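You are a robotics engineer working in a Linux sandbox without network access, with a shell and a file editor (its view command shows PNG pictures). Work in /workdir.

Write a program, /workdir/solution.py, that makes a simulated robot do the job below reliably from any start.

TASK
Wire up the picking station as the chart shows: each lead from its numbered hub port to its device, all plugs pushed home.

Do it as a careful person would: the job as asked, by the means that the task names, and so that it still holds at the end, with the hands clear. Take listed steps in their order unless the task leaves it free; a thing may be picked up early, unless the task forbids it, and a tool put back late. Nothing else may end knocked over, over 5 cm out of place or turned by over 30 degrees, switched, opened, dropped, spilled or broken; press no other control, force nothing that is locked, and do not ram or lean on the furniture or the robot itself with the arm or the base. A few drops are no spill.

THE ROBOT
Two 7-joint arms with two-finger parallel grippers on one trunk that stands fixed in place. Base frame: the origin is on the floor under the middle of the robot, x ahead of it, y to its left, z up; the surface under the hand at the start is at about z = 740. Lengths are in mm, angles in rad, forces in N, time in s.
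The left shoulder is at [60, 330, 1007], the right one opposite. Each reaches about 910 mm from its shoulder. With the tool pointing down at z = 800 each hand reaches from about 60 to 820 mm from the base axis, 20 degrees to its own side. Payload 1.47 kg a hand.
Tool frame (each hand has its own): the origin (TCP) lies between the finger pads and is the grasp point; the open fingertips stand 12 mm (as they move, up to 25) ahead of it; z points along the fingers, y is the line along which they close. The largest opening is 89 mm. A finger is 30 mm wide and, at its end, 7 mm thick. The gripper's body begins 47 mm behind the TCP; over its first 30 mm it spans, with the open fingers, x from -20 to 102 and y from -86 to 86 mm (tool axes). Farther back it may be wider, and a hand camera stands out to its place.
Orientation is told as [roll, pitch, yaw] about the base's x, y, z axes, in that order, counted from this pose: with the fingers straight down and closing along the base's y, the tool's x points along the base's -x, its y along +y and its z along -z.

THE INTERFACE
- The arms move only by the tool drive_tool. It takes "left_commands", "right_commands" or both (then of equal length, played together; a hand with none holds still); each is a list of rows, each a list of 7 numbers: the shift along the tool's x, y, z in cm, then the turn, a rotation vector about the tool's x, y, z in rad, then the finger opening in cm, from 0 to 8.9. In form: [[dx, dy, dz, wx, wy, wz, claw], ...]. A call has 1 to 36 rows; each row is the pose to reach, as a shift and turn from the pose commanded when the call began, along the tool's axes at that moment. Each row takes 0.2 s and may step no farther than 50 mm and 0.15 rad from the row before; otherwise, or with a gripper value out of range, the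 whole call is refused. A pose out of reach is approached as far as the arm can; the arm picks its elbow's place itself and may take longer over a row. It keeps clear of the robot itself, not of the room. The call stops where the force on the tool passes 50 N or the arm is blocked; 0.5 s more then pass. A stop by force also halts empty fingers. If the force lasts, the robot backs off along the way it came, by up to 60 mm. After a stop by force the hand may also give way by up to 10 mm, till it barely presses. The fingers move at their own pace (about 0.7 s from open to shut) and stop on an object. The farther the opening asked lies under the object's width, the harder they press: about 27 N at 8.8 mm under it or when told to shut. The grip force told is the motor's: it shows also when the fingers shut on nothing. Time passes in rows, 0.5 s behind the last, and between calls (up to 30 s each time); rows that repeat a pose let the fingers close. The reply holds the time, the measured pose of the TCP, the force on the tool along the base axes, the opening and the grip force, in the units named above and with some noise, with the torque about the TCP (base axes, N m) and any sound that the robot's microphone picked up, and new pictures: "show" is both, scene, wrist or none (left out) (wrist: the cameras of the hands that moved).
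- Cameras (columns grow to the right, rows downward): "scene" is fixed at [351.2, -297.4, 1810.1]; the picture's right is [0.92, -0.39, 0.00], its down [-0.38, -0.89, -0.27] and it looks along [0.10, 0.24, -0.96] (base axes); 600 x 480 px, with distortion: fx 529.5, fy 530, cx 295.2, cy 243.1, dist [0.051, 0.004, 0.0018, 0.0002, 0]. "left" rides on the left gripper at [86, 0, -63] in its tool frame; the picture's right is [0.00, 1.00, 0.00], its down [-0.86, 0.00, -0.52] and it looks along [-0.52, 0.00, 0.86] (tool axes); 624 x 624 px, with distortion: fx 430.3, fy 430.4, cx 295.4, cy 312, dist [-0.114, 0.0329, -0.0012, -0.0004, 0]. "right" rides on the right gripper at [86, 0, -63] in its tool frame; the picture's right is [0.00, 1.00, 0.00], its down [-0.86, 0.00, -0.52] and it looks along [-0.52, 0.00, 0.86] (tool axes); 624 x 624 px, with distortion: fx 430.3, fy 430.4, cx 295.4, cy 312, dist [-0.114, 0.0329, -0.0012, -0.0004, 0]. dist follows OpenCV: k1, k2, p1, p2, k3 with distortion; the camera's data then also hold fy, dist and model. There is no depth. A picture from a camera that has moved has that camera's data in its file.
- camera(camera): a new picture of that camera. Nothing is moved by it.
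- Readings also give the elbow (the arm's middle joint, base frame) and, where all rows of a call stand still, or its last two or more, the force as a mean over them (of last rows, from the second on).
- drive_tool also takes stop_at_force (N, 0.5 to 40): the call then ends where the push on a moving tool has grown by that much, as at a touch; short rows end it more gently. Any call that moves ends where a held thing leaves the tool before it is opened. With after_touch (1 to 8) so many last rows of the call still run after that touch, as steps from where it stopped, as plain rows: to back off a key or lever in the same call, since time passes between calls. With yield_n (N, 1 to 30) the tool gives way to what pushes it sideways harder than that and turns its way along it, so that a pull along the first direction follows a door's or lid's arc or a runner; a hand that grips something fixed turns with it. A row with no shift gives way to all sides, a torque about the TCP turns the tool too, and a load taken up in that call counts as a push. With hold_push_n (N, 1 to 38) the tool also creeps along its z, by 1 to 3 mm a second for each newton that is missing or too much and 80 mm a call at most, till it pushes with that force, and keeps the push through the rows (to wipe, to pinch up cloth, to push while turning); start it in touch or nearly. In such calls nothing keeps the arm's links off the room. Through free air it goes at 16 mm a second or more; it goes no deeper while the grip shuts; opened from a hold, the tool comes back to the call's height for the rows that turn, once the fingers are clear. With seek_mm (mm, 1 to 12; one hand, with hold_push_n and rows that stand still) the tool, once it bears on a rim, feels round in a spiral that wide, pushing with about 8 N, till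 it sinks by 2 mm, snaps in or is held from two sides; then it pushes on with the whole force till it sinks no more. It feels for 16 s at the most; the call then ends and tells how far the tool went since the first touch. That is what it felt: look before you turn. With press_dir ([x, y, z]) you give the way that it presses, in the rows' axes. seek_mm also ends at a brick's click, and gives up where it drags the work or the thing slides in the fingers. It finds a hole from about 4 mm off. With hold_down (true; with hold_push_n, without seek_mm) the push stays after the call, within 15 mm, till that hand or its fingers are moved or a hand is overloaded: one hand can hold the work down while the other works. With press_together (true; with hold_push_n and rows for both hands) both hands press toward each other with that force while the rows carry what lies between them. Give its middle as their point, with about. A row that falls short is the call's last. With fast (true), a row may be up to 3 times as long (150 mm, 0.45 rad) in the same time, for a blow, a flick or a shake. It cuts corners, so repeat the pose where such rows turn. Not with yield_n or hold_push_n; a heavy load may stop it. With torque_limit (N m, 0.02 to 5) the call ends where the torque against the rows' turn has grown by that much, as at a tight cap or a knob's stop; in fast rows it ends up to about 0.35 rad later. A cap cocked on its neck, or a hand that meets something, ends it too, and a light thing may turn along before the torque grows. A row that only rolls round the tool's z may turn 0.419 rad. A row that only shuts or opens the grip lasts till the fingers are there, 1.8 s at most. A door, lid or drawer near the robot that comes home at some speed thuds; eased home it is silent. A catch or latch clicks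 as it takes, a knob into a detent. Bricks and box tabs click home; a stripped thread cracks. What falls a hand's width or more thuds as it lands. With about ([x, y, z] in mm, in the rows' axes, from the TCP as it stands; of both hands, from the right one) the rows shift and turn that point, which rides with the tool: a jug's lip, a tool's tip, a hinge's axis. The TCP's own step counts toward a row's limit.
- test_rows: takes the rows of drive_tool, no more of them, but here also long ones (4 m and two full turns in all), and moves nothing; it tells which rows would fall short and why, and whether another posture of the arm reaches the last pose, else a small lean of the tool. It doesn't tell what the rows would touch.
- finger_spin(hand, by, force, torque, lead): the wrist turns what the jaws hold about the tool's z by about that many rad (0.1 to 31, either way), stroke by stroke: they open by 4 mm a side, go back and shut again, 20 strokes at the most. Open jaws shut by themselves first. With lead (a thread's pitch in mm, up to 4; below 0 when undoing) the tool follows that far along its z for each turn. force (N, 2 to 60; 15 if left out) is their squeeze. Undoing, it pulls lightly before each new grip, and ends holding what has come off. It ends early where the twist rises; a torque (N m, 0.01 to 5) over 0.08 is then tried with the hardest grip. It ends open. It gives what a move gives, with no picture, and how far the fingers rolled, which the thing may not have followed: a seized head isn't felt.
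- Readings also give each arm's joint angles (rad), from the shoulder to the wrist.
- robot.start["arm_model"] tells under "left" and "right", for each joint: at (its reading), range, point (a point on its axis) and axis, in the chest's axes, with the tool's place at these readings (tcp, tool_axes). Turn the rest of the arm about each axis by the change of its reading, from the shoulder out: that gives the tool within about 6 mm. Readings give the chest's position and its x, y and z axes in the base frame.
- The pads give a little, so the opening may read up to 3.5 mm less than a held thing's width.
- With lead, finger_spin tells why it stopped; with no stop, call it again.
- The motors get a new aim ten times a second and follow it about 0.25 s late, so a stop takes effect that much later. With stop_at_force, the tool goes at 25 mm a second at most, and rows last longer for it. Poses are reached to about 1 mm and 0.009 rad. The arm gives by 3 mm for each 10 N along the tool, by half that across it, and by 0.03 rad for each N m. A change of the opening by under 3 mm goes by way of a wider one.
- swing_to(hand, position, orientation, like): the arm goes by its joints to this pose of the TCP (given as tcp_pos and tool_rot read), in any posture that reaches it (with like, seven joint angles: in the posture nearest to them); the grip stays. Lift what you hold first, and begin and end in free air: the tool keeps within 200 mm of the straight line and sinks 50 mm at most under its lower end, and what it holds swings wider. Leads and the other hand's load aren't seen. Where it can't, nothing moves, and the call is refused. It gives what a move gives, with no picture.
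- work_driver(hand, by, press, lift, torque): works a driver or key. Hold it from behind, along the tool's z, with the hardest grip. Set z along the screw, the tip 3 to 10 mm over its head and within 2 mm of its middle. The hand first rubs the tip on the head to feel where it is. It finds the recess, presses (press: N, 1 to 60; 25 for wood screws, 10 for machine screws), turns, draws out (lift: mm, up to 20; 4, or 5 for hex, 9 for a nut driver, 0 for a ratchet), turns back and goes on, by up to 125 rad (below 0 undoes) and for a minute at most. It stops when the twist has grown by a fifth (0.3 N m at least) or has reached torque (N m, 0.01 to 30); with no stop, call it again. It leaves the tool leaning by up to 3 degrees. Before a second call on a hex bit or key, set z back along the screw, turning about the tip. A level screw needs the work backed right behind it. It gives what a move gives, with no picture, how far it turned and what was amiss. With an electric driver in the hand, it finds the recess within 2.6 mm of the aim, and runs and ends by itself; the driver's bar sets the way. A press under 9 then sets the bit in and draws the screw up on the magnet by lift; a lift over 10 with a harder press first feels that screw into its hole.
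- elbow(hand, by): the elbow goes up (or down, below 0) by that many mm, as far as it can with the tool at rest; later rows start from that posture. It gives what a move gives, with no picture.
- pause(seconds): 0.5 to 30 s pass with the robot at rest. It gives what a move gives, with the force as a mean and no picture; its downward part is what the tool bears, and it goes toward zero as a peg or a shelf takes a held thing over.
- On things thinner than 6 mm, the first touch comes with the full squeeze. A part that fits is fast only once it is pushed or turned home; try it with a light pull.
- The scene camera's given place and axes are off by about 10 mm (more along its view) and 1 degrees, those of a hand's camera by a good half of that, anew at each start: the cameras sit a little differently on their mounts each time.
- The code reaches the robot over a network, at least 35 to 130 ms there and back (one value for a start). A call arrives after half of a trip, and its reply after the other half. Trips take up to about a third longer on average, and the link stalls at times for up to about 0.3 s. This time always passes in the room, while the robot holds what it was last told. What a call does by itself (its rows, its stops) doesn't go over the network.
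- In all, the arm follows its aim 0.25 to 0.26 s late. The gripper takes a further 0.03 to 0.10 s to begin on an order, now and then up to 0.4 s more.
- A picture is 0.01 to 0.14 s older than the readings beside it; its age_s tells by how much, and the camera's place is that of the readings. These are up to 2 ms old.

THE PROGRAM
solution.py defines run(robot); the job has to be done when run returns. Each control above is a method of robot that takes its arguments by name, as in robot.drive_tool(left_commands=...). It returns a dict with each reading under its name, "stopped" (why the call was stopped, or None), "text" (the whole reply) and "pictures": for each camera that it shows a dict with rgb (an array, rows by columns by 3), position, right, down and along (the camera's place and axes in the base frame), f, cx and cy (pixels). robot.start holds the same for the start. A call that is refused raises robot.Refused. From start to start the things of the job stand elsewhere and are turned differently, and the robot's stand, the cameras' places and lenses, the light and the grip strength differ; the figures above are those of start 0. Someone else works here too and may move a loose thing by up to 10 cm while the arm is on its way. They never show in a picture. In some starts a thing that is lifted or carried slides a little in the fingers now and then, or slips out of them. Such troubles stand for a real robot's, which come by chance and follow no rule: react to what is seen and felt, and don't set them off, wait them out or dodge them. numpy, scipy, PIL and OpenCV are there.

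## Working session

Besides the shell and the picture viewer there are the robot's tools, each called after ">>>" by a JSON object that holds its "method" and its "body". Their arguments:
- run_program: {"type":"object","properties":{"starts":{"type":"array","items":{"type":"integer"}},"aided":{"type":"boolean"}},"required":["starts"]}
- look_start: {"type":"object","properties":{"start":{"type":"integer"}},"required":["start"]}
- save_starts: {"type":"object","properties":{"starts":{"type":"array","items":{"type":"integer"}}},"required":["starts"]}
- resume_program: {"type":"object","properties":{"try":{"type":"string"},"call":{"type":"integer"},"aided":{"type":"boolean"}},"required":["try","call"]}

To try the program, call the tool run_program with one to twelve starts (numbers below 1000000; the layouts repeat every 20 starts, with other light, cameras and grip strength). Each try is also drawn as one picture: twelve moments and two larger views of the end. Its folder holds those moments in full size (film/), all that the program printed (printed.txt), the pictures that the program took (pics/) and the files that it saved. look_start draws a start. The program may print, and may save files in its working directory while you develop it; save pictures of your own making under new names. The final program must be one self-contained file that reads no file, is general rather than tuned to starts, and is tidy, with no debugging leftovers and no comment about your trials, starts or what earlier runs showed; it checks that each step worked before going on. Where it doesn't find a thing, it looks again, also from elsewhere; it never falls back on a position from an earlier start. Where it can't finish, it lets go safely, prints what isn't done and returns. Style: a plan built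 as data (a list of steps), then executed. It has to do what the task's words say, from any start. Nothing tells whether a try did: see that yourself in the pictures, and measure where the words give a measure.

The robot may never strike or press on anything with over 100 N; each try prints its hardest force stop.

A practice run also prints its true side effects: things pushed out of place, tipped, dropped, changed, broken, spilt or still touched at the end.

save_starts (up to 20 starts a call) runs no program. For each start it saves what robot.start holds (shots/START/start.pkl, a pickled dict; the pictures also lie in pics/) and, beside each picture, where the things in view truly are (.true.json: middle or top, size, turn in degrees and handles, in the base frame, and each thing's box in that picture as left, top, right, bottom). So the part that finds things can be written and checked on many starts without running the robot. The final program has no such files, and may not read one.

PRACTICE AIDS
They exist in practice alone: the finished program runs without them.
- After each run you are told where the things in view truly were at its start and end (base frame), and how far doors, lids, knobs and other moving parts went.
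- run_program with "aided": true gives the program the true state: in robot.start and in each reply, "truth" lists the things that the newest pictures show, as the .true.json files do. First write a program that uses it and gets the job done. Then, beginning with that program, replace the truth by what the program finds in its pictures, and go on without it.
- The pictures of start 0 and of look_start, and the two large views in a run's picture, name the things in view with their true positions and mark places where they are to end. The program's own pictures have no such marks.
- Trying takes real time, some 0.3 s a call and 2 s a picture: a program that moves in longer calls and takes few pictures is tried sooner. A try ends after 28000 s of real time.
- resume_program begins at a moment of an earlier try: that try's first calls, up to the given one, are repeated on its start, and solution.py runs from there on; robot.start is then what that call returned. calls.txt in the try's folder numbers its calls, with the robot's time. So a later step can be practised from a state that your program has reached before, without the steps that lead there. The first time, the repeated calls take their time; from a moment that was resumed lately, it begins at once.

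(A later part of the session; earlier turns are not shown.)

View /workdir/v/b.png

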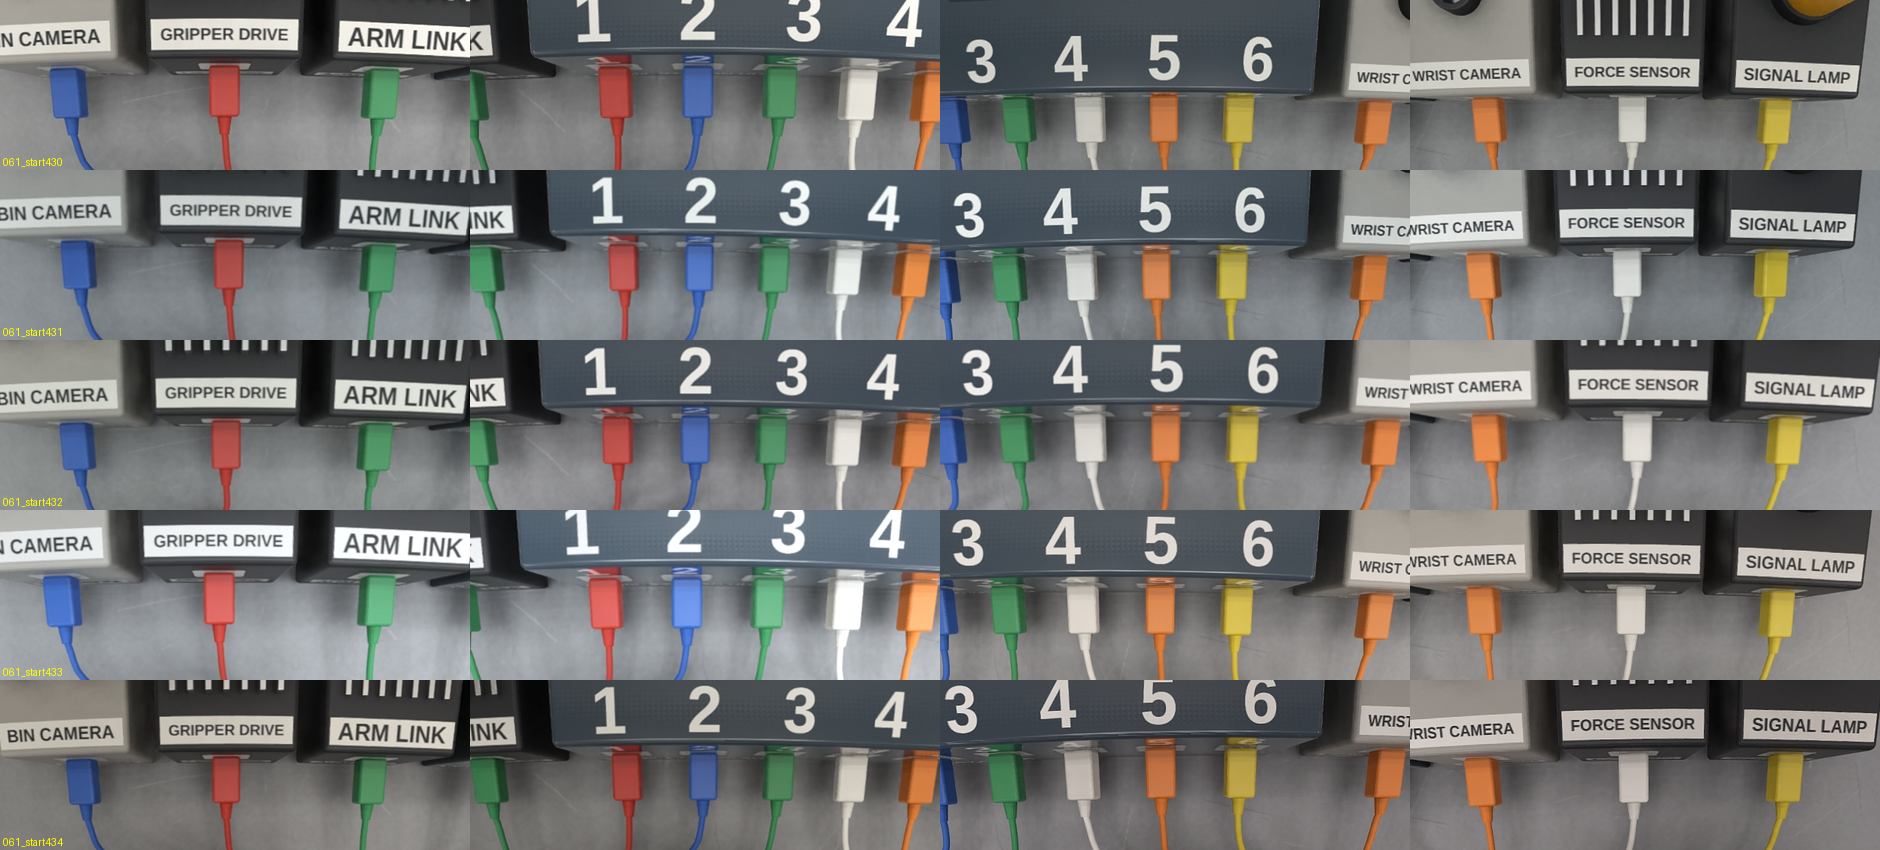

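View /workdir/v/a.png

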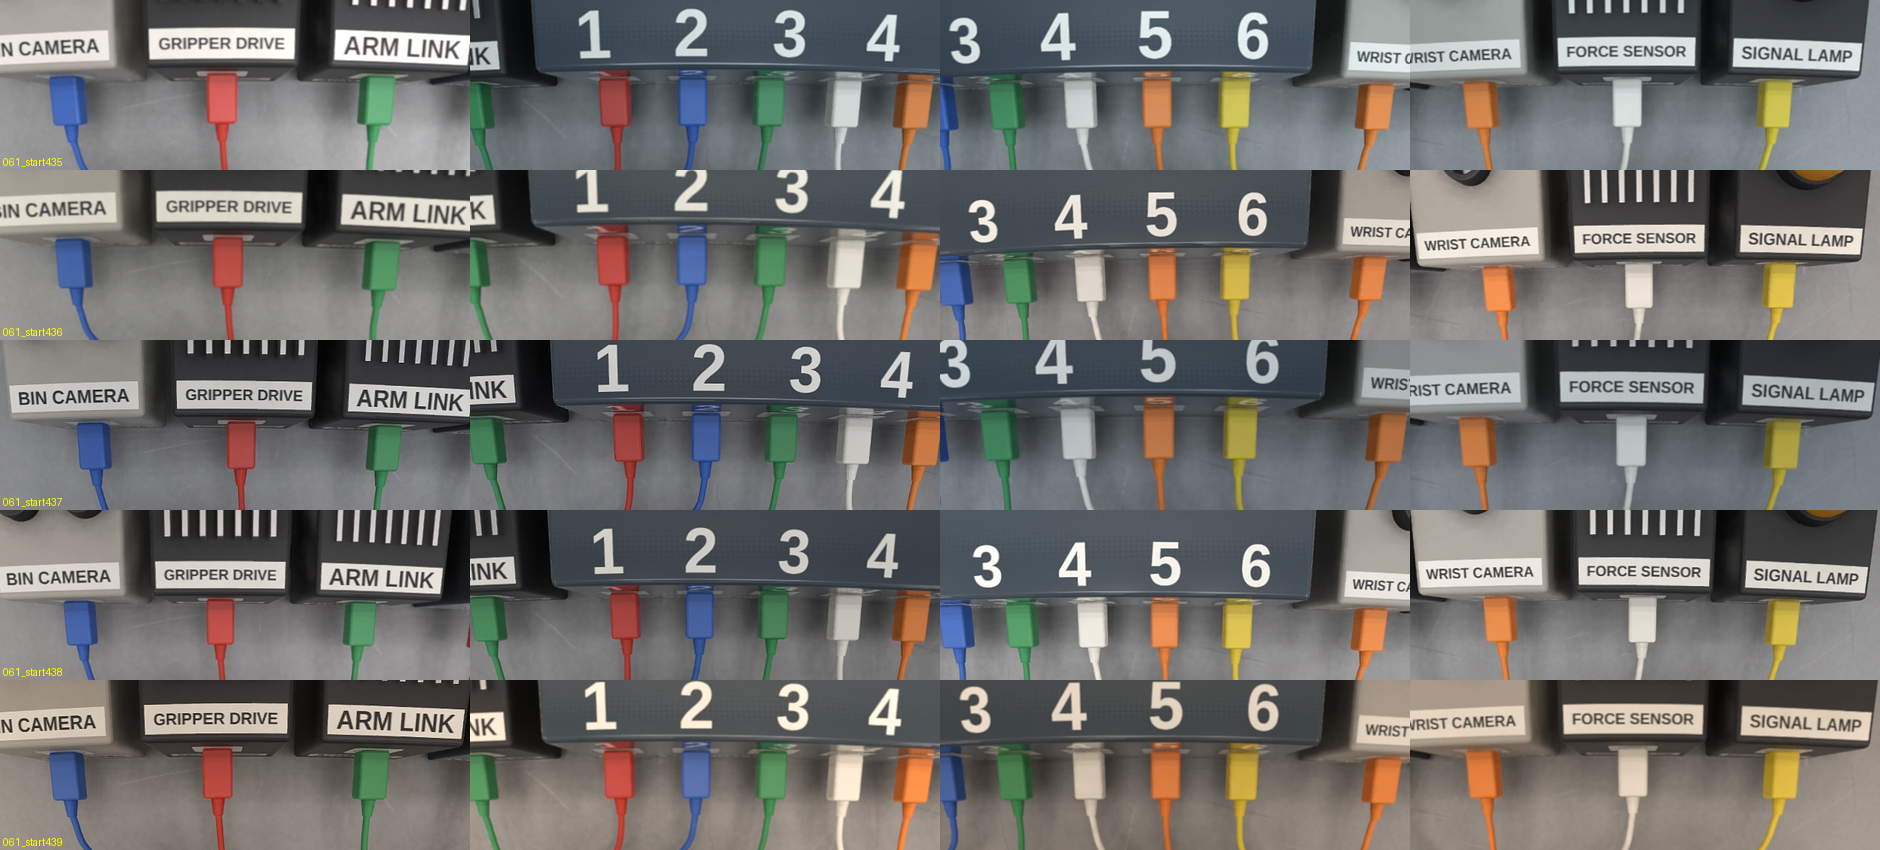

